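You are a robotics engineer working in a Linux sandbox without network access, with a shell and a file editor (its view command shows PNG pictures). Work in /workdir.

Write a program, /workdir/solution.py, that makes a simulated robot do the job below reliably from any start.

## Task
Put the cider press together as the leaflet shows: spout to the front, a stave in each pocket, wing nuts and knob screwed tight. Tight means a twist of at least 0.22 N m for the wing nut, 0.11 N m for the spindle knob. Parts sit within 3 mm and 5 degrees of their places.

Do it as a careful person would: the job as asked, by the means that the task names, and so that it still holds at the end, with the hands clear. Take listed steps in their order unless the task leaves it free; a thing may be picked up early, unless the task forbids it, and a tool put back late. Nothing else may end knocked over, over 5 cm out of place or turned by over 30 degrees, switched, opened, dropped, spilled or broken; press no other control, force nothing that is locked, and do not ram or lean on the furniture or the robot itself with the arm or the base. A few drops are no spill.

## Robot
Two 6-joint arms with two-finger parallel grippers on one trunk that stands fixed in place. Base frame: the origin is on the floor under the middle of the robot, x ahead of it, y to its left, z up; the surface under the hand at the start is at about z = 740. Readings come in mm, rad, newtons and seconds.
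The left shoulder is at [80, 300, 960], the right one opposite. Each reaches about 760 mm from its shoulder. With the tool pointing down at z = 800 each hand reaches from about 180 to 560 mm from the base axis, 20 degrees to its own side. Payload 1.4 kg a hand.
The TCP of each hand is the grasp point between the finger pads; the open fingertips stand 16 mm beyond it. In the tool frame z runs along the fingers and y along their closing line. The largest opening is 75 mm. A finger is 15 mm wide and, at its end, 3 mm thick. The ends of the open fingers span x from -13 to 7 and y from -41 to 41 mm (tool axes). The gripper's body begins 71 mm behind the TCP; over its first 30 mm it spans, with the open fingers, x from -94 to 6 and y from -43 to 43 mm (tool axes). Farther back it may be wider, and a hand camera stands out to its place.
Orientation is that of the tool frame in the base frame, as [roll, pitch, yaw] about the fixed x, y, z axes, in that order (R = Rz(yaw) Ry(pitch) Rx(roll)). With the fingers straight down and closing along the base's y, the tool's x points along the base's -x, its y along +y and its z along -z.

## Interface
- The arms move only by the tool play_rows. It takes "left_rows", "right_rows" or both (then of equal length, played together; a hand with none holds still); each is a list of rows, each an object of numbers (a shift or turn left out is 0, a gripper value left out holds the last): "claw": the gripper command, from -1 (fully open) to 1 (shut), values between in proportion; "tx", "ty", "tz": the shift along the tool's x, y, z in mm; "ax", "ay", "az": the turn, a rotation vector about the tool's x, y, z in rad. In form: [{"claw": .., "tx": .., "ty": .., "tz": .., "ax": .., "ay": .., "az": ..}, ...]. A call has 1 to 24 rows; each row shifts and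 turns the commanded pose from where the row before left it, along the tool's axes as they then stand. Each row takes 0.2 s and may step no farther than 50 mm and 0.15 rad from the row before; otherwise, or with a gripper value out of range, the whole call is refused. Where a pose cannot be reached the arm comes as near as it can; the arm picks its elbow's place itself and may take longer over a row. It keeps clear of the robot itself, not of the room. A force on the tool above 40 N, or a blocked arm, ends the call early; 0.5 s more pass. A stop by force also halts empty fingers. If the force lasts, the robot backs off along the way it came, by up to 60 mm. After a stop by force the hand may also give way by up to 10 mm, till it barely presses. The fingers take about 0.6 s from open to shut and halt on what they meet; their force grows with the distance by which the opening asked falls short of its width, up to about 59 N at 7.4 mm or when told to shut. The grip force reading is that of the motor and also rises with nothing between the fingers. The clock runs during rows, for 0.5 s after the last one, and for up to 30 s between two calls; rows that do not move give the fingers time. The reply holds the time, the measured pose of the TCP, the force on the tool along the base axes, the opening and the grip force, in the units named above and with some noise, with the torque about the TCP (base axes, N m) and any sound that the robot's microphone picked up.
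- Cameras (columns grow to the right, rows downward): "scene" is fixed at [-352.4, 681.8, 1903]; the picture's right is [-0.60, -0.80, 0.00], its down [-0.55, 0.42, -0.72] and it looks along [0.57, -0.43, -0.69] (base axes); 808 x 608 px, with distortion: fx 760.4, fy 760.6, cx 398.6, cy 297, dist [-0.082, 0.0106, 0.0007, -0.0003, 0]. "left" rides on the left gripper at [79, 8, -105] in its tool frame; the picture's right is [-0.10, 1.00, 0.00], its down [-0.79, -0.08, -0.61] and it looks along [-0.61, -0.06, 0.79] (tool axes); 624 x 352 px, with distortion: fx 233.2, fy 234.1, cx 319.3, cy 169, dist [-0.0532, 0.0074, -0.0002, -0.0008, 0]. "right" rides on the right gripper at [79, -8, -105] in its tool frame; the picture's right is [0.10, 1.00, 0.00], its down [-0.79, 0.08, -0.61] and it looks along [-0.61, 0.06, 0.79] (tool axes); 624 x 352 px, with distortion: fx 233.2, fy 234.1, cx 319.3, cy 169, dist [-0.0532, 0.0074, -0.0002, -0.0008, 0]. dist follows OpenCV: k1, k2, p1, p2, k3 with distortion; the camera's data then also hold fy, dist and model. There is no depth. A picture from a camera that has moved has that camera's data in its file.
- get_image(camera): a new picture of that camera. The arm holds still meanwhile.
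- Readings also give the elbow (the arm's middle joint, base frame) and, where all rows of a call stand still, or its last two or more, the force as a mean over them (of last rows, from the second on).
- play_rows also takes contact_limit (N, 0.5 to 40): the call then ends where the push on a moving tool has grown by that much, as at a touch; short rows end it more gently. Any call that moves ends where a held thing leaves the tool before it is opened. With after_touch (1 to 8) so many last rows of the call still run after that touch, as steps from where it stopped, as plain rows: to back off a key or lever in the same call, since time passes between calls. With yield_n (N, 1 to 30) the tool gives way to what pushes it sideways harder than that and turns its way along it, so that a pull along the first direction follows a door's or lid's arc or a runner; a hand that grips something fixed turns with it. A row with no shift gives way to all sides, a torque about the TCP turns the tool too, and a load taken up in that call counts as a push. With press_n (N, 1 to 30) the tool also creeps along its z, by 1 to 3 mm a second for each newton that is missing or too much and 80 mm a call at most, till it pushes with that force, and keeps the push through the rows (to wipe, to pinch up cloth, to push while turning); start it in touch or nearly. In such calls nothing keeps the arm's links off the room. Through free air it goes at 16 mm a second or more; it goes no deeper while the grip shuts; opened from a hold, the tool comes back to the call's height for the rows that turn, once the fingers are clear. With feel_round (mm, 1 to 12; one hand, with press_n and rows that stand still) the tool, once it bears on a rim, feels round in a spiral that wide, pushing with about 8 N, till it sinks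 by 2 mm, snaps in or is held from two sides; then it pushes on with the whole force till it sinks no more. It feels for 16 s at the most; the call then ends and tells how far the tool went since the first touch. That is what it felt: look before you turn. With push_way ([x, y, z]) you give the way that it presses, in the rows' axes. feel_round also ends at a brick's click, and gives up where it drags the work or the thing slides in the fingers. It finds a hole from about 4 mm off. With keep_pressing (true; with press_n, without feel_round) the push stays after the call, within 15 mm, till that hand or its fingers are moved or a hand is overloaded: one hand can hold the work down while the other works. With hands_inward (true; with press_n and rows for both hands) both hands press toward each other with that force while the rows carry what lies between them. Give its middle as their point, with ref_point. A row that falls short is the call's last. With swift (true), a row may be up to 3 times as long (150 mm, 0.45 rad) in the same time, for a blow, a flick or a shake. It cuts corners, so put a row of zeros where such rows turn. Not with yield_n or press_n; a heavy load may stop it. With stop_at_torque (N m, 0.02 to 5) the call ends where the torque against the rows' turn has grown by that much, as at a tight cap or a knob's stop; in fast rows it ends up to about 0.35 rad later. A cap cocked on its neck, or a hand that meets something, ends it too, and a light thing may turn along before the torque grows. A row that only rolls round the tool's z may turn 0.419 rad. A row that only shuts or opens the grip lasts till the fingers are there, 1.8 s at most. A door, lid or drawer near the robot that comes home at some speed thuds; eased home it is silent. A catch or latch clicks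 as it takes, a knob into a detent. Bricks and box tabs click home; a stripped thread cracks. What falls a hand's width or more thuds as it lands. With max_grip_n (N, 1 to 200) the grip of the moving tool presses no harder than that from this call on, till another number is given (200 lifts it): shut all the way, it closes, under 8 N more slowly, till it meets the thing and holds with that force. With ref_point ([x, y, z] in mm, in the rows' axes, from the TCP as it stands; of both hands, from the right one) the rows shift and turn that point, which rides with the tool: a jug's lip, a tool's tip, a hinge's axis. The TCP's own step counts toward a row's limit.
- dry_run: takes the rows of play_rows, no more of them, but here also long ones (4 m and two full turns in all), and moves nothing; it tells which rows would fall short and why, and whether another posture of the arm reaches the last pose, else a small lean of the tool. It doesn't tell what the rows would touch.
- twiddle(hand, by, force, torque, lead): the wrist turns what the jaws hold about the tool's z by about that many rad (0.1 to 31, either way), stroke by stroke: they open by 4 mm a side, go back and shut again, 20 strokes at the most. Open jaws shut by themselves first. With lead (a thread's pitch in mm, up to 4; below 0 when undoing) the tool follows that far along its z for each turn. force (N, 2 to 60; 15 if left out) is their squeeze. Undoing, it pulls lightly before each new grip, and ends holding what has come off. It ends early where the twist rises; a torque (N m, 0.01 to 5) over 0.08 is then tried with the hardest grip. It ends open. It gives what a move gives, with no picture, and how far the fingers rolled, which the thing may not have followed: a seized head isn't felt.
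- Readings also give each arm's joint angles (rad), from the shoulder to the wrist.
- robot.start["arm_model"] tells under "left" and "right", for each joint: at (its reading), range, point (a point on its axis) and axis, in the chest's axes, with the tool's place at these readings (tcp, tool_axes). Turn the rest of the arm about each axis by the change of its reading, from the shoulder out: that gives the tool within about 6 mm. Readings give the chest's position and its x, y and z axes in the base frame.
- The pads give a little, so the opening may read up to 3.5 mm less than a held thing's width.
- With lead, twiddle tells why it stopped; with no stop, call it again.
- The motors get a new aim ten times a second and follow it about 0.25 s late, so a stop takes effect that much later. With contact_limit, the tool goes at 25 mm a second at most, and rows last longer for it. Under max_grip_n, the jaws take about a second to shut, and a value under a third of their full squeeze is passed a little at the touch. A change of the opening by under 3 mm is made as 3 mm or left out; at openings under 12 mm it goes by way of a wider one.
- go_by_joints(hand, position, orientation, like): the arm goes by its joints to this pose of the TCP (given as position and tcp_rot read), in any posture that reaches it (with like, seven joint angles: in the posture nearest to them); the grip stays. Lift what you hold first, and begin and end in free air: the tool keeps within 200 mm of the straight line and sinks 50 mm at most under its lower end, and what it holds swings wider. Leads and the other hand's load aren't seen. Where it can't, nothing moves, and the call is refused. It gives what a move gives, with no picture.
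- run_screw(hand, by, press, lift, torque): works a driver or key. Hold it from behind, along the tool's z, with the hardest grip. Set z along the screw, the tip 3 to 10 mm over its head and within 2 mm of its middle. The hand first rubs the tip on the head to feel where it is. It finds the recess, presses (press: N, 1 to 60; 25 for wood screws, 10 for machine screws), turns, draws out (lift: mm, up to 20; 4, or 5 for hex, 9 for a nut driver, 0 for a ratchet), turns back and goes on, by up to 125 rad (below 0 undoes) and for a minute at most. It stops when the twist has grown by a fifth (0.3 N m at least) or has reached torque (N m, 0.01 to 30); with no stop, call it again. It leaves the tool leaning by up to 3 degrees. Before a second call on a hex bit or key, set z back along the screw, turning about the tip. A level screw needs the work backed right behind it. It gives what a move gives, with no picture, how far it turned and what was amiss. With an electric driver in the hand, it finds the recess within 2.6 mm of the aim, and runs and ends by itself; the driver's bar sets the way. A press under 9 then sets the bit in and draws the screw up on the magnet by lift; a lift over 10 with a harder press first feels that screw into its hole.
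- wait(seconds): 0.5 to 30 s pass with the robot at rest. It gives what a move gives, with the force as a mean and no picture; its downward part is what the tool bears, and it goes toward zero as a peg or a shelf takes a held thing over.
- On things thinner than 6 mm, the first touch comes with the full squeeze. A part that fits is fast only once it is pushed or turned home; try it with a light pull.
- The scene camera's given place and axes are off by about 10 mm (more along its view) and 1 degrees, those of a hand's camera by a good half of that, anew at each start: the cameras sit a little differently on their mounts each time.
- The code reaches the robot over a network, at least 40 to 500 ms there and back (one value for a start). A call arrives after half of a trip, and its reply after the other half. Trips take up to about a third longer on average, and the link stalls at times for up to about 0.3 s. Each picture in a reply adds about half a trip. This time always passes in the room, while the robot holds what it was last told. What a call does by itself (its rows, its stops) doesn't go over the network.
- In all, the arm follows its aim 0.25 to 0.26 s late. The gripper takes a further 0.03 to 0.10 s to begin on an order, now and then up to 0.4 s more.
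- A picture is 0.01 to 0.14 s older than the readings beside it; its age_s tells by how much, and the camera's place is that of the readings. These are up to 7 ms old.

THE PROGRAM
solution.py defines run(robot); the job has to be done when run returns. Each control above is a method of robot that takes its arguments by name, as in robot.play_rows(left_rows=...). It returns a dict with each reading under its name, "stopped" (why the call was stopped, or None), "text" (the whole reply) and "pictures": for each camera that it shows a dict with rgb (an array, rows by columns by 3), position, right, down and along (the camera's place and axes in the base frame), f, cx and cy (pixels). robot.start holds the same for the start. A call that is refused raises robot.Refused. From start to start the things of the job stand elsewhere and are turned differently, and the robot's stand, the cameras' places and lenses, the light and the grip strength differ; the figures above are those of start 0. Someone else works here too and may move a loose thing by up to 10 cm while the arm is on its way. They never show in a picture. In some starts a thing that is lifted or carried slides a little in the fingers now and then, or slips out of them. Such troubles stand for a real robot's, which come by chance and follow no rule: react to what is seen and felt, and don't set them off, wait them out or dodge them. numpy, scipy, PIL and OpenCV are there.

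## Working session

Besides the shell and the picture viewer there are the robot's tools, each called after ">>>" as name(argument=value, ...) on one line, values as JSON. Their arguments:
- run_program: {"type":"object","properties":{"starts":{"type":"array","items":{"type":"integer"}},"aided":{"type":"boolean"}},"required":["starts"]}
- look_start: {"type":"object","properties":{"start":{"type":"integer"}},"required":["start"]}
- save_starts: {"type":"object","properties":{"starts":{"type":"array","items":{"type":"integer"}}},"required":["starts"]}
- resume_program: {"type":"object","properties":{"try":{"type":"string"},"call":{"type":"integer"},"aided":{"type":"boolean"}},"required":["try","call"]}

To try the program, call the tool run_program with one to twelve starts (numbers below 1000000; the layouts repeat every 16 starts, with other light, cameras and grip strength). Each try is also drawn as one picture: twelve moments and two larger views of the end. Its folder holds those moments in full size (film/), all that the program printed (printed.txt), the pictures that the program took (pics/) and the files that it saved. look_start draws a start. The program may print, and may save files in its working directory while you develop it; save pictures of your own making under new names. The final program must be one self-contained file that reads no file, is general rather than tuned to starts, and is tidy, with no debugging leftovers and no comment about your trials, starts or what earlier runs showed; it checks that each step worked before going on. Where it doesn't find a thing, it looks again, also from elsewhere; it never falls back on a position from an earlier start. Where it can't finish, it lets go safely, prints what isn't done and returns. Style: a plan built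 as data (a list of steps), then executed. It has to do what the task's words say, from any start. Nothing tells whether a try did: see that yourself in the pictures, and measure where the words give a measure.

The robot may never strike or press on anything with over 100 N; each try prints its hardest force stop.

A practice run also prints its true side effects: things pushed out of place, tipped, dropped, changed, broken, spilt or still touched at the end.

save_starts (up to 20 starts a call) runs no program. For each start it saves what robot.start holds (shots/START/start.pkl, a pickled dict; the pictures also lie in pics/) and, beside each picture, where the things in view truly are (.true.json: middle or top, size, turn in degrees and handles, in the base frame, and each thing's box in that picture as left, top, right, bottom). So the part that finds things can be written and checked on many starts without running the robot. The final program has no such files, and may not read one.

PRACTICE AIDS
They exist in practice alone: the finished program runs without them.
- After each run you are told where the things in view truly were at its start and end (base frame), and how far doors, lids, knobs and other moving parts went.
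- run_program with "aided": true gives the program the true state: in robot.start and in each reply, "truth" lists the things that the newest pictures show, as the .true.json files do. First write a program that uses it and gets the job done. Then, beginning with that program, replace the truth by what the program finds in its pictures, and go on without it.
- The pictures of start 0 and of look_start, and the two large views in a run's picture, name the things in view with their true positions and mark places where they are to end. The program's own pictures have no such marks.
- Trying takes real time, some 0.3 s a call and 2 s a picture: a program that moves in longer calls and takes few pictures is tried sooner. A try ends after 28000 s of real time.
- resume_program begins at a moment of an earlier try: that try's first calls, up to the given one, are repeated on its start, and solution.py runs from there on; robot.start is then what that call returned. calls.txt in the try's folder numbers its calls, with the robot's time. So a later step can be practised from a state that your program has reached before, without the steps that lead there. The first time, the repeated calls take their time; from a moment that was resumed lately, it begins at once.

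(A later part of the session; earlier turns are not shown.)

```bash
cd /workdir; cat src/f_belief.py src/h_sight.py
```

```text
# ---------------------------------------------------------------- what is believed to be where

# An arm's errors: joint offsets, sag of joints 2 to 5 per N m, play of joints 1 and 5, shift and lean of its foot.
ERROR_MEAN = np.r_[np.zeros(6), np.array([0.03, 0.03, 0.45, 0.45, -0.08, -0.05]) * DEG, 0, 0, 0, 0, -0.5 * DEG]
ERROR_DOUBT = np.r_[np.array([1, 1.3, 1.3, 2.5, 2.5, 2.5, 0.04, 0.08, 0.25, 0.3, 0.06, 0.05]) * DEG,
                    20, 20, 20, 0.7 * DEG, 0.7 * DEG]
LINK_WEIGHTS = ((1, (0, 0, 130), 14.7), (2, (-55, 0, 130), 9.8), (3, (0, 0, 40), 3.9), (4, (0, 0, 20), 3.9),
                (5, (10, 0, 75), 6.9))
UNEXPLAINED = spread(0.55, 0.14)
FIT_FLOOR, FIT_TRUST = spread(0.12, 0.12), 0.2


class Belief:
    """A Kalman filter over the arms' errors and a tree of poses: hands, cameras and things.

    Each pose is kept in its parent's frame, with its error as a small step in its own axes.
    """

    def __init__(self):
        self.cov, self.slots = np.zeros((0, 0)), {}
        self.local, self.parent, self.tools = {}, {}, {}
        self.errors = {hand: ERROR_MEAN.copy() for hand in HANDS}
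        self.play = {hand: np.zeros(6) for hand in HANDS}
        self.weights = dict(WEIGHTS)
        self.joints, self.opening = {}, {}
        self.table, self.table_tints = np.array([(200.0, 900.0), (-600.0, 700.0)]), {}

    def begin(self, reply, scene):
        for hand in HANDS:
            self.grow(hand + " errors", np.diag(ERROR_DOUBT ** 2))
            self.add(hand, None, np.eye(4), UNEXPLAINED)
            self.add(hand + " camera", hand, camera_mount(hand), spread((3, 3.3, 7), 0.35))
            self.joints[hand] = joints_for(hand, tool_read(reply, hand))
        self.read(reply)
        for hand in HANDS:
            self.pin(hand, None, tool_read(reply, hand), spread(3, 1000))
        axes, _, back = np.linalg.svd(np.c_[scene["right"], scene["down"], scene["along"]])
        self.add("scene camera", None, frame(axes @ back, scene["position"]), spread((8, 8, 16), 0.9))

    def grow(self, name, cov):
        old = len(self.cov)
        self.slots.setdefault(name, slice(old, old + len(cov)))
        self.cov = np.pad(self.cov, (0, max(0, self.slots[name].stop - old)))
        self.cov[self.slots[name]] = self.cov[:, self.slots[name]] = 0
        self.cov[self.slots[name], self.slots[name]] = cov

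    def add(self, name, parent, local, cov):
        self.grow(name, cov)
        self.parent[name], self.local[name] = parent, local

    def forget(self, name):
        for child in self.children(name):
            self.hang(child, None)
        self.local.pop(name, None)
        self.parent.pop(name, None)

    def things(self):
        return [name for name in self.local if kind_of(name) in SHAPES]

    def children(self, parent):
        return [name for name in self.things() if self.parent[name] == parent]

    def read(self, reply):
        """Take in the readings; the farther an arm went, the less of its unexplained error is left."""
        for hand in HANDS:
            joints, slot = joints_for(hand, tool_read(reply, hand)), self.slots[hand]
            went = joints - self.joints[hand]
            kept = math.exp(-length(went) / 0.25 - 0.15 * min(length(went) / 0.008, 1))
            self.local[hand] = step_of(six_of(self.local[hand]) * kept)
            self.cov[slot] *= kept
            self.cov[:, slot] *= kept
            self.cov[slot, slot] += (1 - kept ** 2) * UNEXPLAINED
            self.play[hand] = np.clip(self.play[hand] + went / (0.1 * DEG), -1, 1)
            self.joints[hand], self.opening[hand] = joints, reply[hand + "_grip_width"]
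        self.tools = {}

    def load(self, hand):
        """The weight that a hand carries, and where it acts in the tool's frame."""
        for name in self.children(hand):
            return self.weights[kind_of(name)], apply(self.local[name], shape_of(name).middle * UP * 0.8)
        return 0.0, np.zeros(3)

    def joint_terms(self, hand, joints):
        """How the first twelve errors turn the joints (6 by 12)."""
        frames = links(hand, joints)
        weight, centre = self.load(hand)
        twists, torques = joint_twists(frames), np.zeros(6)
        for link, centre, weight in (*LINK_WEIGHTS, (6, centre, weight)):
            x, y, _ = apply(frames[link], centre)
            torques[:link + 1] += weight / 1000 * (x * twists[4] - y * twists[3] - twists[2])[:link + 1]
        return np.c_[np.eye(6), np.diag(torques)[:, 1:5], np.diag(self.play[hand])[:, [0, 4]]]

    def foot(self, hand):
        errors, at = self.errors[hand], shift(*shoulder(hand))
        return at @ step_of(np.r_[errors[12:], 0]) @ inv(at)

    def arm(self, hand):
        """The true frames of an arm's links and tool, and how the tool moves with the arm's errors."""
        if hand not in self.tools:
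            joints, errors = self.joints[hand], self.errors[hand]
            terms, lost = self.joint_terms(hand, joints), lengthwise(joints)
            foot = moved(self.foot(hand), -lost @ errors[12:15])
            frames = [foot @ f for f in links(hand, joints + terms @ errors[:12])]
            slopes = np.c_[joint_twists(frames) @ terms, adjoint(shift(*shoulder(hand)))[:, :5]]
            slopes[:3, 12:15] -= lost
            self.tools[hand] = frames, slopes
        return self.tools[hand]

    def joints_to_read(self, hand, poses):
        """Roughly what the joints read when the tool truly is at a pose, or at each of many."""
        terms = self.joint_terms(hand, self.joints[hand])
        return joints_for(hand, inv(self.foot(hand)) @ poses @ inv(self.local[hand])) - terms @ self.errors[hand][:12]

    def links_at(self, hand, joints):
        """Roughly the true frames of the links at other readings."""
        terms, foot = self.joint_terms(hand, self.joints[hand]), self.foot(hand)
        return [foot @ f for f in links(hand, joints + terms @ self.errors[hand][:12])]

    def reading_for(self, hand, pose):
        """What the tool reads when it truly is at a pose."""
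        errors, joints = self.errors[hand], self.joints_to_read(hand, pose)
        for _ in range(3):
            foot = moved(self.foot(hand), -lengthwise(np.maximum(joints, (-PI, -PI, 0.45, 0, 0, 0))) @ errors[12:15])
            joints = joints_for(hand, inv(foot) @ pose @ inv(self.local[hand])) - self.joint_terms(hand, joints) @ errors[:12]
        return links(hand, joints)[-1]

    def pose(self, name):
        if name is None:
            return np.eye(4)
        return (self.arm(name)[0][-1] if name in HANDS else self.pose(self.parent[name])) @ self.local[name]

    def middle(self, name):
        return apply(self.pose(name), shape_of(name).middle)

    def slopes(self, name):
        """How a pose moves, as a twist in the base frame, with each number of the state."""
        if name is None:
            return np.zeros((6, len(self.cov)))
        out = self.slopes(self.parent[name])
        out[:, self.slots[name]] += adjoint(self.pose(name))
        if name in HANDS:
            out[:, self.slots[name + " errors"]] = self.arm(name)[1]
        return out

    def relation(self, name, origin):
        """A pose in the frame of another, how it moves with the state, and its covariance."""
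        pose = self.pose(name)
        slopes = adjoint(inv(pose)) @ (self.slopes(name) - self.slopes(origin))
        return inv(self.pose(origin)) @ pose, slopes, slopes @ self.cov @ slopes.T

    def learn(self, slopes, info, pull):
        """The Kalman update, for a measurement given by its information and its pull."""
        gain = self.cov @ slopes.T @ np.linalg.inv(np.eye(6) + info @ slopes @ self.cov @ slopes.T)
        change = gain @ pull
        self.cov -= gain @ info @ slopes @ self.cov
        self.cov = (self.cov + self.cov.T) / 2
        for name in self.local:
            self.local[name] = self.local[name] @ step_of(change[self.slots[name]])
        for hand in HANDS:
            if hand in self.local:
                self.errors[hand] += change[self.slots[hand + " errors"]]
        self.tools = {}

    def pin(self, name, origin, measured, cov):
        """Learn that a pose, in the frame of another, is about as given."""
        pose, slopes, _ = self.relation(name, origin)
        info = np.linalg.inv(cov)
        self.learn(slopes, info, info @ six_of(inv(pose) @ measured))

    def accept(self, fit, slopes, cov):
        floor = FIT_TRUST * np.linalg.inv(np.eye(6) + FIT_TRUST * fit.info @ FIT_FLOOR)
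        pull = (fit.info + np.linalg.inv(cov + spread(0.02, 0.01))) @ fit.offset
        self.learn(slopes, floor @ fit.info, floor @ pull)

    def hang(self, name, parent):
        """From now on a thing rides with another parent."""
        pose, slopes, cov = self.relation(name, parent)
        slot, row = self.slots[name], slopes @ self.cov
        self.cov[slot], self.cov[:, slot] = row, row.T
        self.cov[slot, slot] = cov
        self.parent[name], self.local[name], self.tools = parent, pose, {}

    def own_axes(self, name, cov, axes):
        """A covariance given in the axes of some pose, in those of a thing."""
        into = adjoint(inv(self.pose(name)) @ axes)
        return into @ cov @ into.T

    def loosen(self, name, cov, axes=None):
        """A thing may have moved in its parent's frame; cov is in its own axes, or in those of the pose given."""
        self.cov[self.slots[name], self.slots[name]] += cov if axes is None else self.own_axes(name, cov, axes)

    def clashes(self, name, pose):
        """Whether a thing at a pose would lie deep in another, or just where one of its kind is."""
        points, middle = apply(pose, shape_of(name).cloud()), apply(pose, shape_of(name).middle)
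        return any((shape_of(other).distances(apply(inv(self.pose(other)), points)) < -3).mean() > 0.15
                   or kind_of(other) == kind_of(name) and length(self.middle(other) - middle) < 12
                   for other in self.things() if other != name)

    def shapes(self, camera=None):
        """Every thing and every piece of the robot with its pose, as a camera would see them."""
        out = {name: (shape_of(name), self.pose(name)) for name in self.things()}
        out["trunk"] = TRUNK, np.eye(4)
        for hand in HANDS:
            own = camera == hand + " camera"
            out[hand] = gripper_shape(round(self.opening[hand]), 1.0 if own else 2.0), self.pose(hand)
            if not own:
                out.update({(hand, link): (shape, self.arm(hand)[0][link]) for link, shape in LIMBS.items()})
        back = inv(self.pose(camera))
        return {name: (shape, back @ pose) for name, (shape, pose) in out.items()}
# ---------------------------------------------------------------- seeing and finding things

FLAT = spread((12, 12, 0.15), (0.1, 0.1, 12))
# How things may lie: their pose over the spot they rest on, the period of their yaw, and the doubt about the pose.
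RESTS = {kind: [(np.eye(4), period * DEG, FLAT)] for kind, period in dict(
    base=0, pan=360, wheel=90, hoop=0, plate=0, knob=0, nut=180, rack=360, rest=180, cradle=180, stave=180,
    washer=0).items()}
RESTS["leaflet"] = [(np.eye(4), 0, spread((12, 12, 2), (0.5, 1, 12)))]
RESTS["nut"].append((shift(0, 5, 9.4) @ turn(0, PI / 2), 2 * PI, spread((12, 2, 12), (30, 12, 30))))
RESTS["stave"].append((shift(-50, 0, 4.6) @ turn(1, PI / 2), PI, spread((0.5, 12, 12), (12, 0.5, 0.5))))
RESTS["yoke"] = [(shift(z=4), PI, spread((12, 12, 6), (8, 3, 12))),
                 (shift(-31, 0, 24) @ turn(1, PI / 2), 2 * PI, spread((10, 12, 12), (12, 6, 6)))]
PERCHED = spread(1.2, (2, 2, 4))
# These stand about square to the robot.
SQUARE_YAWS = {"base": degrees(-10, 10, 10), "leaflet": degrees(-24, 24, 6)}


@functools.lru_cache(None)
def sought_shape(kind, held):
    """A thing as it is sought: with what it holds, and the leaflet with the bare table at its foot."""
    pieces = list(SHAPES[kind].pieces)
    for name in held:
        pieces += [(apply(CONTENTS[kind][name], points), faces, stuff) for points, faces, stuff in shape_of(name).pieces]
    if kind == "leaflet":
        pieces.append(block((-45, -2), (-205, 205), (-1, 0), "table"))
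    return Shape(pieces, SHAPES[kind].marks)


class View:
    """A picture from one camera, by which the belief is corrected and in which things are sought."""

    def __init__(self, belief, camera, data):
        self.belief, self.camera, self.picture, self.fits = belief, camera + " camera", Picture(data), {}
        self.picture.table_tint = belief.table_tints.get(self.camera)
        self.robot = [item for name, item in belief.shapes(self.camera).items() if name not in belief.things()]

    def others(self, *names):
        back = inv(self.belief.pose(self.camera))
        return self.robot + [(shape_of(name), back @ self.belief.pose(name))
                             for name in self.belief.things() if name not in names]

    def fit_mount(self, hand):
        """Learn where the camera sits from its own wide open gripper."""
        pose, slopes, cov = self.belief.relation(hand, self.camera)
        fit = best_fit(self.picture, gripper_wire(hand), pose, cov, tries=8000, keep=6)
        if fit.support > 0.6:
            self.belief.accept(fit, slopes, cov)
        return fit.support > 0.6

    def match(self, name, least=0.45, reach=None, slack=None):
        """Fit one thing near where it is believed to be, and learn from the fit if it holds.

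        Slack is the covariance of a shift that the thing may or may not have had; it is taken on if it fits better.
        """
        pose, slopes, cov = self.belief.relation(name, self.camera)

        def fitted(doubt):
            given = self.picture, shape_of(name), pose, doubt, self.others(name)
            fit = Fit(*given, reach=reach) if reach else best_fit(*given)
            fit.good = fit.seen >= 8 and fit.support > least + 1.5 / fit.seen and fit.surprise < 30
            return fit

        fit = fitted(cov)
        if slack is not None:
            loose = fitted(cov + slack)
            better = loose.good and loose.support > (fit.support + 0.05 + 4 / loose.seen if fit.good else least + 0.1)
            if better and not self.belief.clashes(name, self.belief.pose(self.camera) @ loose.pose):
                self.belief.loosen(name, slack)
                fit, cov = loose, cov + slack
        if fit.good:
            self.belief.accept(fit, slopes, cov)
        self.fits[name] = fit
        return fit.good

    def size_of(self, name):
        """How large a thing stands in the picture, in pixels."""
        points = apply(inv(self.belief.pose(self.camera)) @ self.belief.pose(name), shape_of(name).cloud())
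        pixels = self.picture.project(points)
        pixels = pixels[self.picture.shows(pixels) & (points[:, 2] > 20)]
        return length(np.ptp(pixels, axis=0)) if len(pixels) else 0.0

    def correct(self, wanted=(), skip=(), most=4):
        """Match the largest of the things in view, and then the wanted ones."""
        sizes = {name: self.size_of(name) for name in self.belief.things()
                 if name not in (*wanted, *skip, "leaflet")}
        for name in sorted(sizes, key=sizes.get, reverse=True)[:most + 3]:
            if most and sizes[name] > 25:
                most -= self.match(name)
        for name in wanted:
            self.match(name)

    def ground(self, area, height, step):
        """A level grid over an area: its points, their pixels, and which of them the picture shows."""
        grid = np.stack(np.meshgrid(*(np.arange(*span, step) for span in area), [height], indexing="ij"), -1)[:, :, 0]
        points = apply(inv(self.belief.pose(self.camera)), grid)
        pixels = self.picture.project(points)
        return grid, pixels, self.picture.shows(pixels) & (points[..., 2] > 20)

    def hidden(self):
        return cv2.dilate((paint(self.picture, self.robot) >= 0).astype(np.uint8), np.ones((5, 5))) > 0

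    def table_pixels(self):
        """The rows and columns of a grid over the inner part of the table top."""
        _, pixels, shown = self.ground(self.belief.table * 0.8 + self.belief.table.mean(1)[:, None] * 0.2, TABLE, 4)
        return tuple(pixels[shown].astype(int).T[::-1])

    def learn_tint(self):
        """Learn how this camera shows the table top; all other colours are told beside that one."""
        seen = self.picture.tints[self.table_pixels()][~self.hidden[self.table_pixels()]]
        usual = np.abs(seen - np.median(seen, 0))[:, :2].max(1) < 0.06
        self.picture.table_tint = self.belief.table_tints[self.camera] = np.median(seen[usual], 0)

    def tint(self):
        """Each pixel's tints beside those of the table top around it."""
        tint = self.picture.tints - self.picture.table_tint
        bare = np.zeros(tint.shape[:2], np.float32)
        bare[self.table_pixels()] = 1
        small, local = tint[::6, ::6], 0
        bare = (cv2.dilate(bare, np.ones((9, 9))) * ~self.hidden)[::6, ::6]
        for width in (16, 8):
            weight = (bare * np.exp(-0.5 * (((small - local) / np.float32((0.025, 0.03, 0.25))) ** 2).sum(2)))[..., None]
            local = (cv2.GaussianBlur(small * weight, (0, 0), width) + 0.01 * local) / (
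                cv2.GaussianBlur(weight, (0, 0), width)[..., None] + 0.01)
        return tint - cv2.resize(local, self.picture.size)

    def chances(self):
        return stuff_chances(self.tint)

    def find_table(self):
        """Learn how far the table top reaches."""
        grid, pixels, shown = self.ground(((100, 1300), (-1000, 1100)), TABLE, 10)
        top = cv2.morphologyEx(((sample(self.chances[0], pixels) > 0.5) & shown).astype(np.uint8), cv2.MORPH_OPEN,
                               np.ones((4, 4)))
        _, labels, stats, _ = cv2.connectedComponentsWithStats(top)
        inner = np.unique(labels[(np.abs(grid[..., :2] - (550, 50)) < (200, 450)).all(2)])
        points = grid[np.isin(labels, inner[inner > 0])]
        self.belief.table = np.percentile(points[:, :2], (0.3, 99.7), axis=0).T

    def over_table(self):
        """Which pixels have the table top behind them and no piece of the robot in front."""
        camera, (width, height) = self.belief.pose(self.camera), self.picture.size
        rays = self.picture.rays(np.mgrid[1.5:height:4, 1.5:width:4][::-1].transpose(1, 2, 0)) @ camera[:3, :3].T
        spots = camera[:2, 3] + rays[:, :2] * ((TABLE - camera[2, 3]) / np.minimum(rays[:, 2], -1e-3))[:, None]
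        inside = (np.abs(spots - self.belief.table.mean(1)) < np.ptp(self.belief.table, axis=1) / 2).all(1)
        inside = cv2.resize(inside.reshape(len(np.arange(1.5, height, 4)), -1).astype(np.uint8), (width, height))
        return (inside > 0) & ~self.hidden

    def evidence(self, *names):
        """For each stuff, how much each pixel speaks for a further thing of it; and which pixels lie open."""
        known = paint(self.picture, self.others(*names)[len(self.robot):])
        known = cv2.dilate(known, np.ones((3, 3)))
        explained = np.take_along_axis(self.chances, np.maximum(known, 0)[None], 0)
        speaks = np.where(known >= 0, np.maximum(self.chances - explained, 0),
                          1.5 * self.chances - 0.5 * self.chances[0] - 0.5)
        return (speaks * self.over_table).astype(np.float32), (known < 0) & self.over_table

    def slide(self, shape, pose, evidence, reach):
        """The best level shift of a pose by colour, within reach: its worth, the pose, and the open pixels on it."""
        speaks, free = evidence
        camera = self.belief.pose(self.camera)
        seen = inv(camera) @ pose
        middle = apply(seen, shape.middle)
        margin = math.ceil(reach * self.picture.focal[0] / max(middle[2], 50))
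        pixels = self.picture.project(apply(seen, shape.points))
        low = np.clip(pixels.min(0), -margin, self.picture.size).astype(int)
        size = np.clip(pixels.max(0) + 2, 0, self.picture.size + margin).astype(int) - low
        if size.min() < 2:
            return -np.inf, pose, 0, 0
        canvas = paint(self.picture, [(shape, seen)], low, size)
        cut = np.float32([[1, 0, margin - low[0]], [0, 1, margin - low[1]]])
        worth = np.zeros((2 * margin + 1,) * 2)
        for stuff in set(map(STUFFS.index, shape.stuffs)):
            window = cv2.warpAffine(speaks[stuff], cut, size + 2 * margin, flags=cv2.INTER_NEAREST)
            worth += cv2.matchTemplate(window, (canvas == stuff).astype(np.float32), cv2.TM_CCORR)
        best = np.array(np.unravel_index(worth.argmax(), worth.shape)[::-1])
        cut[:, 2] -= best
        open_ = cv2.warpAffine(free.astype(np.uint8), cut, size, flags=cv2.INTER_NEAREST)[canvas >= 0].sum()
        ray = camera[:3, :3] @ self.picture.rays(self.picture.project(middle) + best - margin)[0]
        was = apply(pose, shape.middle)
        now = camera[:3, 3] + ray * (was[2] - camera[2, 3]) / min(ray[2], -0.05)
        return worth.max(), shift(*(now - was)) @ pose, open_, (canvas >= 0).sum()

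    def spots(self, shape, evidence, area, height, most):
        """Where in an area the most of a shape's colours lie."""
        step = shape.radius / 8
        grid, pixels, shown = self.ground(area, height, step)
        main = STUFFS.index(shape.stuffs[0])
        mass = cv2.GaussianBlur(np.maximum(sample(evidence[0][main], pixels), 0) * shown, (0, 0), 3.5)
        out = []
        while len(out) < most and mass.max() > 0.03:
            out.append(grid.reshape(-1, 3)[mass.argmax()])
            mass[np.linalg.norm(grid - out[-1], axis=2) < shape.radius] = 0
        return out

    def seek(self, name, area=None, floor=TABLE):
        """Search the picture for a thing by its colours and edges; if it is found, the belief takes it in."""
        kind, belief = kind_of(name), self.belief
        held = tuple(child for child in CONTENTS.get(kind, ()) if belief.parent.get(child, name) == name)
        shape, group = sought_shape(kind, held), (name, *held)
        evidence, rough = self.evidence(*group), []
        for spot in self.spots(shape, evidence, belief.table if area is None else area, floor + shape.middle[2] / 2, 4):
            for rest, period, doubt in RESTS[kind]:
                for yaw in SQUARE_YAWS.get(kind, np.arange(0, period - 0.01, 12 * DEG) if period else [0]):
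                    pose = stand(0, 0, floor, yaw) @ rest
                    pose[:2, 3] += spot[:2] - apply(pose, shape.middle)[:2]
                    rough.append((*self.slide(shape, pose, evidence, 0.7 * shape.radius + 5)[:2], doubt))
        found, tried, back, others = [], [], inv(belief.pose(self.camera)), self.others(*group)
        for _, pose, doubt in sorted(rough, key=lambda item: -item[0]):
            if len(tried) < 5 and all(far > 10 or angle > 0.1 for far, angle in (gap(pose, p) for p in tried)):
                tried.append(pose)
                pose = self.slide(shape, pose, evidence, 0.2 * shape.radius)[1]
                fit = best_fit(self.picture, shape, back @ pose, doubt * 0.25, others, 1500, 2)
                pose = inv(back) @ fit.pose
                worth, _, open_, whole = self.slide(shape, pose, evidence, 0)
                colour = worth / max(open_, 0.45 * whole, 1)
                if colour > 0.3 and fit.support > 0.45 and colour + fit.support > 1 and not belief.clashes(name, pose):
                    found.append((worth * fit.support, pose, doubt))
        if not found:
            return False
        _, pose, doubt = max(found, key=lambda item: item[0])
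        belief.add(name, None, pose, doubt)
        belief.loosen(name, spread((200, 200, 0), 0), shift(*pose[:3, 3]))
        for child in held:
            belief.add(child, name, CONTENTS[kind][child], spread((0.6, 0.6, 0.3), (0.5, 0.5, 1)))
        for member in group:
            self.match(member, 0.35, 1.2)
        return True

    def seek_among(self, name, perches):
        """Try a thing at some poses, each given with the thing it is on; the belief takes in the best that fits."""
        belief, found = self.belief, []
        for parent, local in perches:
            pose, _, cov = belief.relation(parent, self.camera)
            cov = adjoint(inv(local)) @ cov @ adjoint(inv(local)).T + PERCHED
            if not belief.clashes(name, belief.pose(parent) @ local):
                fit = best_fit(self.picture, shape_of(name), pose @ local, cov, self.others(name))
                if fit.seen > 20 and fit.support > 0.55 + 3 / fit.seen:
                    found.append((fit.score, parent, local))
        if found:
            belief.add(name, *max(found, key=lambda item: item[0])[1:], PERCHED)
        return bool(found) and self.match(name)
```

```bash
cd /workdir; cat src/i_grips.py src/j_plan.py src/k_paths.py
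```

```text
# ---------------------------------------------------------------- grips and room

# The tool's pose in a thing's frame as the fingers close and once the pads have squared the thing, its width there,
# the opening before and after, a rating, within how many degrees the pads square it (0 if they do not), and
# whether it keeps still enough in them to be seated.
Grip = collections.namedtuple("Grip", "pose settled width opening cost square firm")
PAD = np.array([-2.0, 0.0, 8.0])
ALONG, ACROSS, ALL_ROUND = (0, PI), (PI / 2, -PI / 2), degrees(0, 345, 15)
FAR = 40.0


def pinches(point, headings, width, spare, cost=0.0, tilts=(-20, 75), back=0.0, poses=(np.eye(4),), square=0.0,
            firm=True, leans=(0,)):
    """Grips with the pads on a point, or that far back from it, at every tilt about the closing line.

    Leaning ones meet the thing's faces at an angle and turn it as they close, which gives some more reach.
    """
    grips = []
    for pose, heading, lean in itertools.product(poses, headings, leans):
        for tilt in degrees(*tilts, 5 if firm and not lean else 10):
            tools = (pose @ stand(*point, heading) @ turn(0, np.array([lean * DEG, 0])) @ tool_pose((0, 0, 0), 0, tilt)
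                     @ shift(*-PAD - back * UP))
            grips.append(Grip(*tools, width, width + spare + abs(lean) / 4,
                              cost + min(abs(tilt - 0.3), 1) + (6 + abs(lean) / 4 if lean else 0), square, firm))
    return grips


def hand_points(opening):
    """Points on the fingers and the gripper's body, for one opening or many, and the room each point needs."""
    fingers, body = finger_points(0.0), GRIPPER_BODY.cloud(13)
    points = np.r_[fingers, body]
    apart = np.r_[np.sign(np.arange(len(fingers)) // 2 % 2 - 0.5), np.zeros(len(body))][:, None] * (0, 0.5, 0)
    return points + np.asarray(opening)[..., None, None] * apart, np.interp(points[:, 2], (-62, -10), (5, 0.5))


def yoke_grips():
    half, fine = turn(2, np.array(ALONG)), degrees(0, 352.5, 7.5)
    for y in (0, 35, 65, 90):
        yield from pinches((0, y, 33), ACROSS, 33.6, 14, (y / 30) ** 2, poses=half[:1 + (y > 0)], square=0.5)
    for y in (-85, -60, -32, 32, 60, 85):
        sides = [shift(6.5 * side, y, 31) @ turn(1, side * PI / 2) @ turn(2, PI / 2) for side in (-1, 1)]
        yield from pinches((0, 0, 0), ALONG, 25.5, 14, 2 + (y / 30) ** 2, (-20, 60), poses=sides, square=0.7,
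                           firm=abs(y) < 70, leans=(0, -15, 15, -30, 30))
    yield from pinches((0, 0, 55), degrees(0, 300, 60), 26.8, 14, 1.5, (10, 75))
    yield from pinches((0, 0, 55), degrees(30, 330, 60), 30.6, 12, 5, (10, 75), firm=False)
    yield from pinches((0, 0, 89), ALONG + ACROSS, 9.6, 14, 4, (10, 110))
    yield from pinches((0, 0, 78), fine, 22, 14, 6, (20, 90), firm=False)
    yield from pinches((0, 0, 99.5), fine, 7.4, 14, 7, (20, 90), 3, firm=False)


@functools.lru_cache(None)
def grips_on(kind):
    """Every way to hold a kind of thing that keeps the rest of the hand off it."""
    rim, half = turn(2, ALL_ROUND), turn(2, np.array(ALONG))
    grips = {
        "pan": lambda: pinches((78.5, 0, 15), ACROSS, 3, 11, 0, (-20, 55), 0, turn(2, degrees(0, 350, 10)), 1.5),
        "stave": lambda: [*pinches((0, 0, 87), ACROSS, 10, 12, square=0.35),
                          *pinches((0, 0, 88), ALONG, 32, 9, 1, square=0.6),
                          *pinches((0, 0, 93), ACROSS, 10, 8, 2, back=3, square=0.35),
                          *pinches((0, 0, 94), ALONG, 32, 6, 3, back=3, square=0.6),
                          *pinches((0, 0, 98.5), ALONG, 32, 7, 5, (20, 75), 3, square=0.6),
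                          *pinches((0, 7, 93), ACROSS, 10, 8, 2.5, back=3, poses=half, square=0.35)],
        "hoop": lambda: pinches((60.2, 0, 17), ACROSS, 13.7, 9, 0, (0, 55), poses=rim),
        "plate": lambda: [*pinches((0, 0, 88), ALL_ROUND, 29.6, 14, 0, (0, 70)),
                          *pinches((0, 0, 93), degrees(0, 352.5, 7.5), 29.6, 14, 3, (70, 80), 3)],
        "yoke": yoke_grips,
        "washer": lambda: pinches((0, 0, 1), ALL_ROUND, 25, 9, 0, (0, 70), 4),
        "nut": lambda: [*pinches((0, 0, 12), ALONG, 18.8, 10),
                        *pinches((0, 0, 17), ACROSS, 45, 12, 1.5, (-110, 110), 3.5)],
        "wheel": lambda: [*pinches((23, 0, 7), ALONG, 7, 11, 0.5, (0, 65), 4, rim[::6], 1.5),
                          *pinches((29, 0, 7), ALONG, 7, 11, 1.5, (0, 65), 4, rim[::6], 1.5),
                          *pinches((0, 0, 8), degrees(45, 315, 90), 33.4, 9, 0, (0, 65), 3),
                          *pinches((48, 0, 7), ACROSS, 11.5, 11, 5, (0, 60), 4, rim, firm=False)],
        "knob": lambda: pinches((0, 0, 12), ALL_ROUND, 26, 12, 0, (0, 70))}[kind]()
    kept = []
    for grip in grips:
        (shut, _), (wide, need) = hand_points(grip.width), hand_points(grip.opening)
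        stem = LIMBS[5].cloud(13) - WRIST_TO_TCP
        checks = (grip.settled, shut, -3.5), (grip.pose, wide, need), (grip.pose, stem, 6), (grip.settled, stem, 6)
        if all((SHAPES[kind].distances(apply(tool, points)) > room).all() for tool, points, room in checks):
            kept.append(grip)
    return kept


def way_out(tools):
    """The direction in which open fingers leave a thing: backward and up, square to the closing line."""
    closing = tools[..., :3, 1]
    return unit(UP - closing * closing[..., 2:] - tools[..., :3, 2])


class Room:
    """What one arm has to keep clear of: the furniture, the things, the robot itself."""

    def __init__(self, belief, hand, without=(), other_arm=True, more=()):
        self.belief, self.hand = belief, hand
        (front, back), (right, left) = belief.table
        furniture = [((front - 25, back), (right, left + 25), (TABLE - 100, TABLE)),
                     ((back, back + 200), (right, left), (TABLE, 2000)), ((0, back), (right - 200, right), (TABLE, 2000))]
        items = [(boxes("table", ranges), np.eye(4)) for ranges in furniture] + [(TRUNK, np.eye(4)), *more]
        items += [(shape_of(name), belief.pose(name)) for name in belief.things()
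                  if name not in without and belief.parent[name] != hand]
        if other_arm:
            items += arm_shapes(belief.arm(OTHER[hand])[0], belief.opening[OTHER[hand]])
        self.items = []
        for shape, pose in items:
            corners = apply(pose, shape.points)
            self.items.append((shape, inv(pose), corners.min(0) - FAR, corners.max(0) + FAR))

    def distances(self, points):
        """How far each point is from everything, up to FAR."""
        flat = points.reshape(-1, 3)
        out, (x, y, z) = np.full(len(flat), FAR), np.ascontiguousarray(flat.T)
        for shape, back, low, high in self.items:
            near = np.flatnonzero((z < high[2]) & (y > low[1]) & (y < high[1]) & (x > low[0]) & (x < high[0])
                                  & (z > low[2]))
            if len(near):
                out[near] = np.minimum(out[near], shape.distances(apply(back, flat[near])))
        return out.reshape(points.shape[:-1])

    def clearance(self, tools, opening, held=None):
        """The room left round the arm, and round the points of a held thing, with the tool at each pose."""
        frames = self.belief.links_at(self.hand, self.belief.joints_to_read(self.hand, tools))
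        points, need = hand_points(opening)
        parts = [(apply(tools, points), need), (apply(tools, LIMBS[5].cloud(13) - WRIST_TO_TCP), 4),
                 (apply(frames[3], LIMBS[3].cloud(22)), 10), (apply(frames[2], LIMBS[2].cloud(28)), 12)]
        if held is not None:
            parts.append((apply(tools, held), 2))
        return np.min([(self.distances(points) - need).min(-1) for points, need in parts], 0)


def arm_shapes(frames, opening):
    return [(gripper_shape(round(opening), 2.0), frames[-1])] + [(shape, frames[link]) for link, shape in LIMBS.items()]
# ---------------------------------------------------------------- planning transfers

# Where a thing is let go: on what, its pose there, the height from which it comes straight down to that pose,
# how far it then still falls, how far it must be turnable in the grip, a rating, and whether that is its seat.
Place = collections.namedtuple("Place", "parent pose rise drop twist cost final", defaults=(0.0, 0.0, 0.0, False))
Transfer = collections.namedtuple("Transfer", "hand grip place cost")
LEAST_ROOM = 0.05
BACK_OFF = 50.0
REGRASP_COST = 9.0
# How things may be set down on the table on their way, besides upright.
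LYING = {"nut": shift(0, 5, 9.4) @ turn(0, PI / 2), "yoke": shift(-31, 0, 17) @ turn(1, PI / 2),
         "stave": shift(-50, 0, 5) @ turn(1, PI / 2)}
# Where a fingertip hooks into a ring: how far from its middle, and how high.
HOOKS = {"hoop": (34, 9), "wheel": (31, 4)}


def lift_for(belief, name):
    """How far a thing has to go straight up to be clear of all the others."""
    room, heights = Room(belief, "left", [name], False), np.arange(20, 230, 8)
    points = apply(belief.pose(name), shape_of(name).cloud()) + heights[:, None, None] * UP
    return float(heights[(room.distances(points).min(1) > 6).argmax()])


def spare_places(belief, name, shun=None):
    """Free places where a thing can be set down and taken anew, if need be well away from a point.

    They are on the table; the yoke also has its cradle, and the wheel the empty rack.
    """
    shape, room, here = shape_of(name), Room(belief, "left", [name], False), belief.pose(name)
    (front, back), (right, left) = belief.table
    rests = [np.eye(4)] if kind_of(name) != "stave" else []
    if kind_of(name) in LYING and (lean_of(here) > 0.7 or not rests):
        rests.append(LYING[kind_of(name)])
    spots = np.array([(x, y, TABLE) for x in np.arange(front + 20 + 0.8 * min(shape.radius, 60), min(back - 60, 700), 30)
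                      for y in np.arange(max(right + 80, -520), min(left - 80, 520), 30)])
    room.items = room.items[4:]
    free = room.distances(spots[:, None] + [(r * math.cos(a), r * math.sin(a), 10) for a in degrees(0, 330, 30)
                                            for r in (0, 0.5 * shape.radius, 0.6 * shape.radius + 30)]).min(1)
    worth = np.where(free > 5, free - 0.1 * np.abs(spots[:, 0] - 380) + 15 * (spots[:, 0] == spots[0, 0]), -np.inf)
    if shun is not None:
        worth[np.linalg.norm(spots - shun, axis=1) < 160 + shape.radius] = -np.inf
    places = []
    while len(places) < 220 * len(rests) and worth.max() > -np.inf:
        spot = spots[worth.argmax()]
        worth[np.linalg.norm(spots - spot, axis=1) < 100] = -np.inf
        for rest, yaw in itertools.product(rests, degrees(0, 340, 20)):
            pose = stand(*spot, yaw) @ rest
            points = apply(pose, shape.cloud(12))
            clear = room.distances(points).min()
            if clear > 15 and points[:, 0].min() > front + 8:
                places.append(Place(None, pose, 25.0, cost=(FAR - clear) / 12 + length(spot - here[:3, 3]) / 400))
    if name == "yoke" and "cradle" in belief.local:
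        places = [place._replace(cost=place.cost + 4) for place in places]
        places += [Place("cradle", stand(0, 0, 9.2, yaw), 30.0) for yaw in ALONG]
    if name == "wheel" and "rack" in belief.local and not belief.children("rack"):
        places += [Place("rack", stand(0, y, 25.5, yaw), 25.0, cost=1.5) for y in (-25, 25) for yaw in degrees(0, 75, 15)]
    return places


def find_hook(belief, name):
    """A hand, a pose of its shut fingers just inside a ring's near rim, and the pull that brings the ring nearer."""
    pose, shape, (radius, height), best = belief.pose(name), shape_of(name), HOOKS[kind_of(name)], []
    for hand in HANDS:
        room, toward = Room(belief, hand, [name], False), shoulder(hand) - pose[:3, 3]
        for aside, far in itertools.product(degrees(-50, 50, 10), (90, 60)):
            spot = stand(*pose[:3, 3], math.atan2(toward[1], toward[0]) + aside)
            pull = far * spot[:3, 0]
            swept = apply(pose, shape.cloud()) + np.linspace(0.2, 1, 5)[:, None, None] * pull + 5 * UP
            if room.distances(swept).min() < 4:
                continue
            tools = np.array([spot @ tool_pose((radius - inset, 0, height), PI, tilt) @ turn(2, roll) @ shift(z=-FINGERTIP)
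                              for inset in (0, 6) for tilt in degrees(25, 50, 5) for roll in (0, *ACROSS)])
            stations = np.array([tools, moved(tools, 25 * UP), moved(tools, pull)])
            reach = joint_room(belief.joints_to_read(hand, stations)).min(0) - LEAST_ROOM
            past = shape.distances(apply(inv(pose) @ tools, finger_points(0.0)).reshape(-1, 3)).reshape(len(tools), -1)
            clear = np.minimum(room.clearance(stations, 0).min(0), past.min(1) - 2)
            best += [(far / 30 - abs(aside) + min(clear[k], 2) + min(10 * reach[k], 1.5) - 4 * tools[k, 2, 2], hand,
                      tools[k], pull) for k in np.flatnonzero((reach > 0) & (clear > 0))]
    return max(best, key=lambda item: item[0])[1:] if best else None


class Transfers:
    """The search for a hand and a grip that take a thing to one of its places, by way of others if need be."""

    def __init__(self, belief, name, goals, more=(), failed=(), held=None, without=()):
        self.belief, self.name, self.goals, self.held = belief, name, list(goals), held
        self.grips = list(grips_on(kind_of(name)))
        self.rooms = [Room(belief, hand, [name, *without], False, more) for hand in HANDS]
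        self.places, self.failed = [Place(None, belief.pose(name), lift_for(belief, name))], failed
        self.leeway = 0.0 if held is None else 1.5

    def stations(self, places, grips):
        """The tool's poses at places with grips (arrays that broadcast): shut on the thing, and open."""
        rise, twist = (np.array([getattr(p, field) for p in places.flat]).reshape(places.shape)
                       for field in ("rise", "twist"))
        poses = np.array([(self.belief.pose(p.parent) @ p.pose) for p in places.flat]).reshape(places.shape + (4, 4))
        tools = poses @ grips
        shut = [tools, moved(tools, rise[..., None] * UP), moved(tools, rise[..., None] * UP / 2)]
        if twist.any():
            tools = poses @ turn(2, -twist) @ grips
            shut.append(tools)
        return poses, shut, [moved(tools, far * way_out(tools)) for far in (BACK_OFF, 0, 10, 25)]

    def rough_costs(self, places):
        """The cost of each hand and grip at each place, from reach alone."""
        closing, settled = np.array([g[:2] for g in self.grips]).transpose(1, 0, 2, 3)
        costs = []
        for place in places:
            _, shut, wide = self.stations(as_array([place]), settled if costs else closing)
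            tools = np.array(shut[:2] + shut[3:] + wide[:1])
            camera = apply(shut[0], np.array([(98.0, 0, -90)]))[:, 0]
            low = (camera[:, 2] < TABLE - self.leeway) & (camera[:, 0] > self.belief.table[0, 0])
            room = np.array([joint_room(self.belief.joints_to_read(hand, tools)).min(0) for hand in HANDS])
            fit = (room > LEAST_ROOM - self.leeway / 40) & ~low & np.array([g.firm or not place.final for g in self.grips])
            costs.append(np.where(fit, 4 * np.maximum(1 - room / 0.3, 0) ** 2 + place.cost
                                  + [g.cost / 2 + 0.05 for g in self.grips], np.inf).ravel())
        return np.array(costs)

    def clearances(self, rows, columns):
        """The room that a hand and grip (by column) have at a place (by row), coming and going."""
        out = np.zeros(len(rows))
        for side, room in enumerate(self.rooms):
            own = np.flatnonzero(columns // len(self.grips) == side)
            if len(own):
                grips = [self.grips[k % len(self.grips)] for k in columns[own]]
                holds = np.array([grip.settled if row else grip.pose for grip, row in zip(grips, rows[own])])
                poses, shut, wide = self.stations(as_array(self.places)[rows[own]], holds)
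                width, opening = np.array([(g.width, g.opening) for g in grips]).T
                points, need = hand_points(opening)
                near = apply(np.linalg.inv(poses) @ np.array(wide[2:]), points)
                past = shape_of(self.name).distances(near.reshape(-1, 3)).reshape(near.shape[:-1]) - need
                out[own] = np.min([room.clearance(np.array(shut), width).min(0), 3 * past.min((0, 2)),
                                   room.clearance(np.array(wide), opening).min(0)], 0)
        return out

    def search(self, vias=()):
        """The first transfer of the cheapest chain, or None.  Room is checked only where a chain would need it."""
        holder = self.belief.parent[self.name]
        if holder in HANDS:
            self.grips = self.grips * bool(vias) + [self.held._replace(settled=inv(self.belief.local[self.name]))]
        self.places = self.places[:1] + self.goals + list(vias)
        costs, rows = self.rough_costs(self.places), np.arange(len(self.places))
        costs[1 + len(self.goals):] += REGRASP_COST / 2
        checked, goals = np.isinf(costs), (rows > 0) & (rows <= len(self.goals))
        if holder in HANDS:
            costs[0], checked[0] = np.inf, True
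            costs[0, (HANDS.index(holder) + 1) * len(self.grips) - 1] = 0.1
        for hand, grip, place in self.failed:
            gaps = np.array([gap(grip.pose, other.pose) for other in self.grips])
            alike = np.flatnonzero((gaps < (15, 0.2)).all(1)) + HANDS.index(hand) * len(self.grips)
            for row, other in enumerate(self.places):
                if row == 0 if place is None else row and gap(place.pose, other.pose) < (9, 0.2) and other.parent == place.parent:
                    costs[row, alike] += 6
        for attempt in range(150):
            weights = costs + 0.1 * attempt * ~checked
            (come, come_grips), (go, go_grips) = chain_costs(weights, rows == 0), chain_costs(weights, goals)
            if np.isinf(go[0]):
                return None
            chain, row = [], 0
            while not goals[row]:
                column = (weights[row] + go_grips).argmin()
                chain += [(row, column), ((weights[:, column] + go).argmin(), column)]
                row = chain[-1][0]
            if all(checked[entry] for entry in chain):
                side, k = divmod(chain[0][1], len(self.grips))
                return Transfer(HANDS[side], self.grips[k], self.places[chain[1][0]], go[0])
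            through = weights + np.minimum(come[:, None] + go_grips, go[:, None] + come_grips)
            through[checked] = np.inf
            picks = {entry for entry in chain if not checked[entry]}
            for part in (rows[:1], rows[goals], rows[1 + len(self.goals):]):
                flat = through[part].ravel()
                near = np.flatnonzero(flat < go[0] + 3)
                picks |= {(part[k // costs.shape[1]], k % costs.shape[1]) for k in near[np.argsort(flat[near])[:40]]}
            entries = tuple(np.array(list(picks)).T)
            clear = np.maximum(self.clearances(*entries) + self.leeway, 1e-9)
            costs[entries] += np.where(clear > 1e-9, 4 / (1 + clear) + 1.5 * np.maximum(1 - clear / 10, 0), np.inf)
            checked[entries] = True
        return None


def chain_costs(weights, ends):
    """The cheapest chain of places (rows) and grips (columns) from each place and each grip to one of the ends."""
    places = np.where(ends, 0.0, np.inf)
    for _ in range(4):
        grips = (weights + places[:, None]).min(0)
        places = np.minimum(places, (weights + grips).min(1))
    return places, grips


def as_array(items):
    out = np.empty(len(items), object)
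    for k, item in enumerate(items):
        out[k] = item
    return out
# ---------------------------------------------------------------- planning paths and views

REST = {hand: np.array([12 * SIDE[hand], -22, 100, 70, 0, 0]) * DEG for hand in HANDS}
PATH_ROOM = 18.0


def held_points(belief, hand):
    held = [apply(belief.local[name], shape_of(name).cloud(10)) for name in belief.children(hand)]
    return held[0] if held else None


def joint_line(hand, start, end, step):
    """Joint angles from one posture to another, so close that no piece of the hand moves farther than the step."""
    ends = apply(links(hand, np.linspace(start, end, 7))[-1], np.array([(0, 0, 60.0), (150, 0, -100), (-150, 0, -100)]))
    count = np.linalg.norm(np.diff(ends, axis=0), axis=2).max() * 6 / step
    return np.linspace(start, end, max(math.ceil(count), 1) + 1)


def find_path(belief, hand, goal, opening, other_arm=True):
    """Postures (as read) through which the arm gets to a goal posture with room to spare, or None."""
    room, held, start = Room(belief, hand, (), other_arm), held_points(belief, hand), belief.joints[hand]

    def tools_at(joints):
        return belief.links_at(hand, joints)[-1] @ belief.local[hand]

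    ends = tools_at(np.array([start, goal]))
    tight = room.clearance(ends, opening, held)
    if tight[1] < -1.5:
        return None

    def pinch(joints):
        """For each posture: 0 with ample room, up to 1 with the least that will do, and beyond that infinity."""
        tools = tools_at(joints)
        away = np.linalg.norm(tools[:, None, :3, 3] - ends[:, :3, 3], axis=2)
        ample = np.minimum((np.minimum(tight, 6) - 2 + 0.2 * away).min(1), PATH_ROOM)
        least = np.minimum((np.minimum(tight, 4) - 2.1 + 0.02 * away).min(1), 6)
        part = np.maximum(ample - room.clearance(tools, opening, held), 0) / (ample - least)
        return np.where(part > 1, np.inf, part)

    nodes = [REST[hand]]
    for joints, tool in zip((start, goal), ends):
        near = [moved(tool, far * way) for far in (45, 100, 170) for way in (UP, way_out(tool), -tool[:3, 2])]
        near += [moved(tool, (45 * math.cos(a), 45 * math.sin(a), 15)) for a in degrees(0, 300, 60)]
        near = belief.joints_to_read(hand, np.array(near)) + joints - belief.joints_to_read(hand, tool)
        tucked = [np.r_[q[0], REST[hand][1:4] * part + q[1:4] * (1 - part), q[4:]]
                  for q in (joints, near[3]) for part in (0.35, 0.7, 1)]
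        nodes += [*near, *tucked]
    random = np.random.default_rng(0)
    for extra in (0, 60):
        pool = np.array(nodes)
        pool = np.r_[pool, pool[random.integers(len(pool), size=extra)] + random.normal(0, 0.25, (extra, 6))]
        pool = pool[joint_room(pool) > 0.02]
        pool = np.r_[[start, goal], pool[pinch(pool) <= 1]]
        lengths = np.linalg.norm((pool[:, None] - pool) * (1, 1, 0.8, 0.5, 0.4, 0.25), axis=2) + 0.05
        checked = set()
        for attempt in range(400):
            far, before = dijkstra(lengths, False, 0, True)
            if np.isinf(far[1]):
                break
            chain = [1]
            while chain[-1]:
                chain.append(before[chain[-1]])
            for a, b in zip(chain, chain[1:]):
                if (a, b) not in checked:
                    checked |= {(a, b), (b, a)}
                    worst = pinch(joint_line(hand, pool[a], pool[b], 12))
                    lengths[a, b] = lengths[b, a] = lengths[a, b] * (1 + 10 * worst.mean()) + 3 * worst.max() ** 2
                    if worst.max() > (attempt > 300):
                        break
            else:
                return pool[chain[::-1]]
    return None


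def view_worth(camera, points, blockers, unlike):
    """How well a camera sees the points: from near, from the side, and not as another camera does."""
    seen = apply(inv(camera), points)
    shown = (np.abs(seen[:, :2]) < seen[:, 2:] * (1.1, 0.65)).all(1)
    for shape, pose in blockers:
        back = inv(pose)
        shown[shown] = ~shape.hides(apply(back, camera[:3, 3]), apply(back, points[shown]))
    sight = points.mean(0) - camera[:3, 3]
    askew = 1.0 if unlike is None else 0.35 + length(np.cross(unit(sight * (1, 1, 0)), unit(unlike * (1, 1, 0))))
    return shown.mean() * 200 / length(sight) * askew * (0.6 + length(unit(sight)[:2]))


def find_views(belief, hand, points, unlike=None, keep_off=()):
    """Postures from which a hand's camera sees some points, the best first; None stands for staying put."""
    middle, mount = points.mean(0), belief.local[hand + " camera"]
    room = Room(belief, hand, (), True, keep_off)
    tools = []
    for heading, tilt, far, aside in itertools.product(degrees(-120, 120, 20), degrees(-30, 75, 15), (190, 250, 330),
                                                       (-0.5, 0, 0.5)):
        tool = tool_pose((0, 0, 0), heading, tilt)
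        tools.append(moved(tool, middle - apply(tool @ mount, far * unit(np.array([aside, -0.33, 1])))))
    tools = np.array(tools)
    tools = tools[joint_room(belief.joints_to_read(hand, tools)) > 0.1]
    hopes = np.array([view_worth(tool @ mount, middle[None], (), unlike) for tool in tools])
    tools = tools[np.argsort(-hopes * np.random.default_rng(0).uniform(0.6, 1, len(hopes)))[:260]]
    tools = np.r_[[belief.pose(hand)], tools]
    clear = room.clearance(tools, FULL_OPENING) > PATH_ROOM + 4
    blockers = [(shape_of(name), belief.pose(name)) for name in belief.things()
                if length(belief.pose(name)[:3, 3] - middle) < shape_of(name).radius + 200]
    blockers += arm_shapes(belief.arm(OTHER[hand])[0], belief.opening[OTHER[hand]])
    rated = []
    for k in np.flatnonzero(clear)[:45]:
        worth = view_worth(tools[k] @ mount, points, blockers + [(gripper_shape(round(FULL_OPENING), 2.0), tools[k])], unlike)
        rated.append((worth * (1 if k else 1.25), belief.joints_to_read(hand, tools[k]) if k else None))
    return [joints for worth, joints in sorted(rated, key=lambda item: -item[0]) if worth > 0]
```

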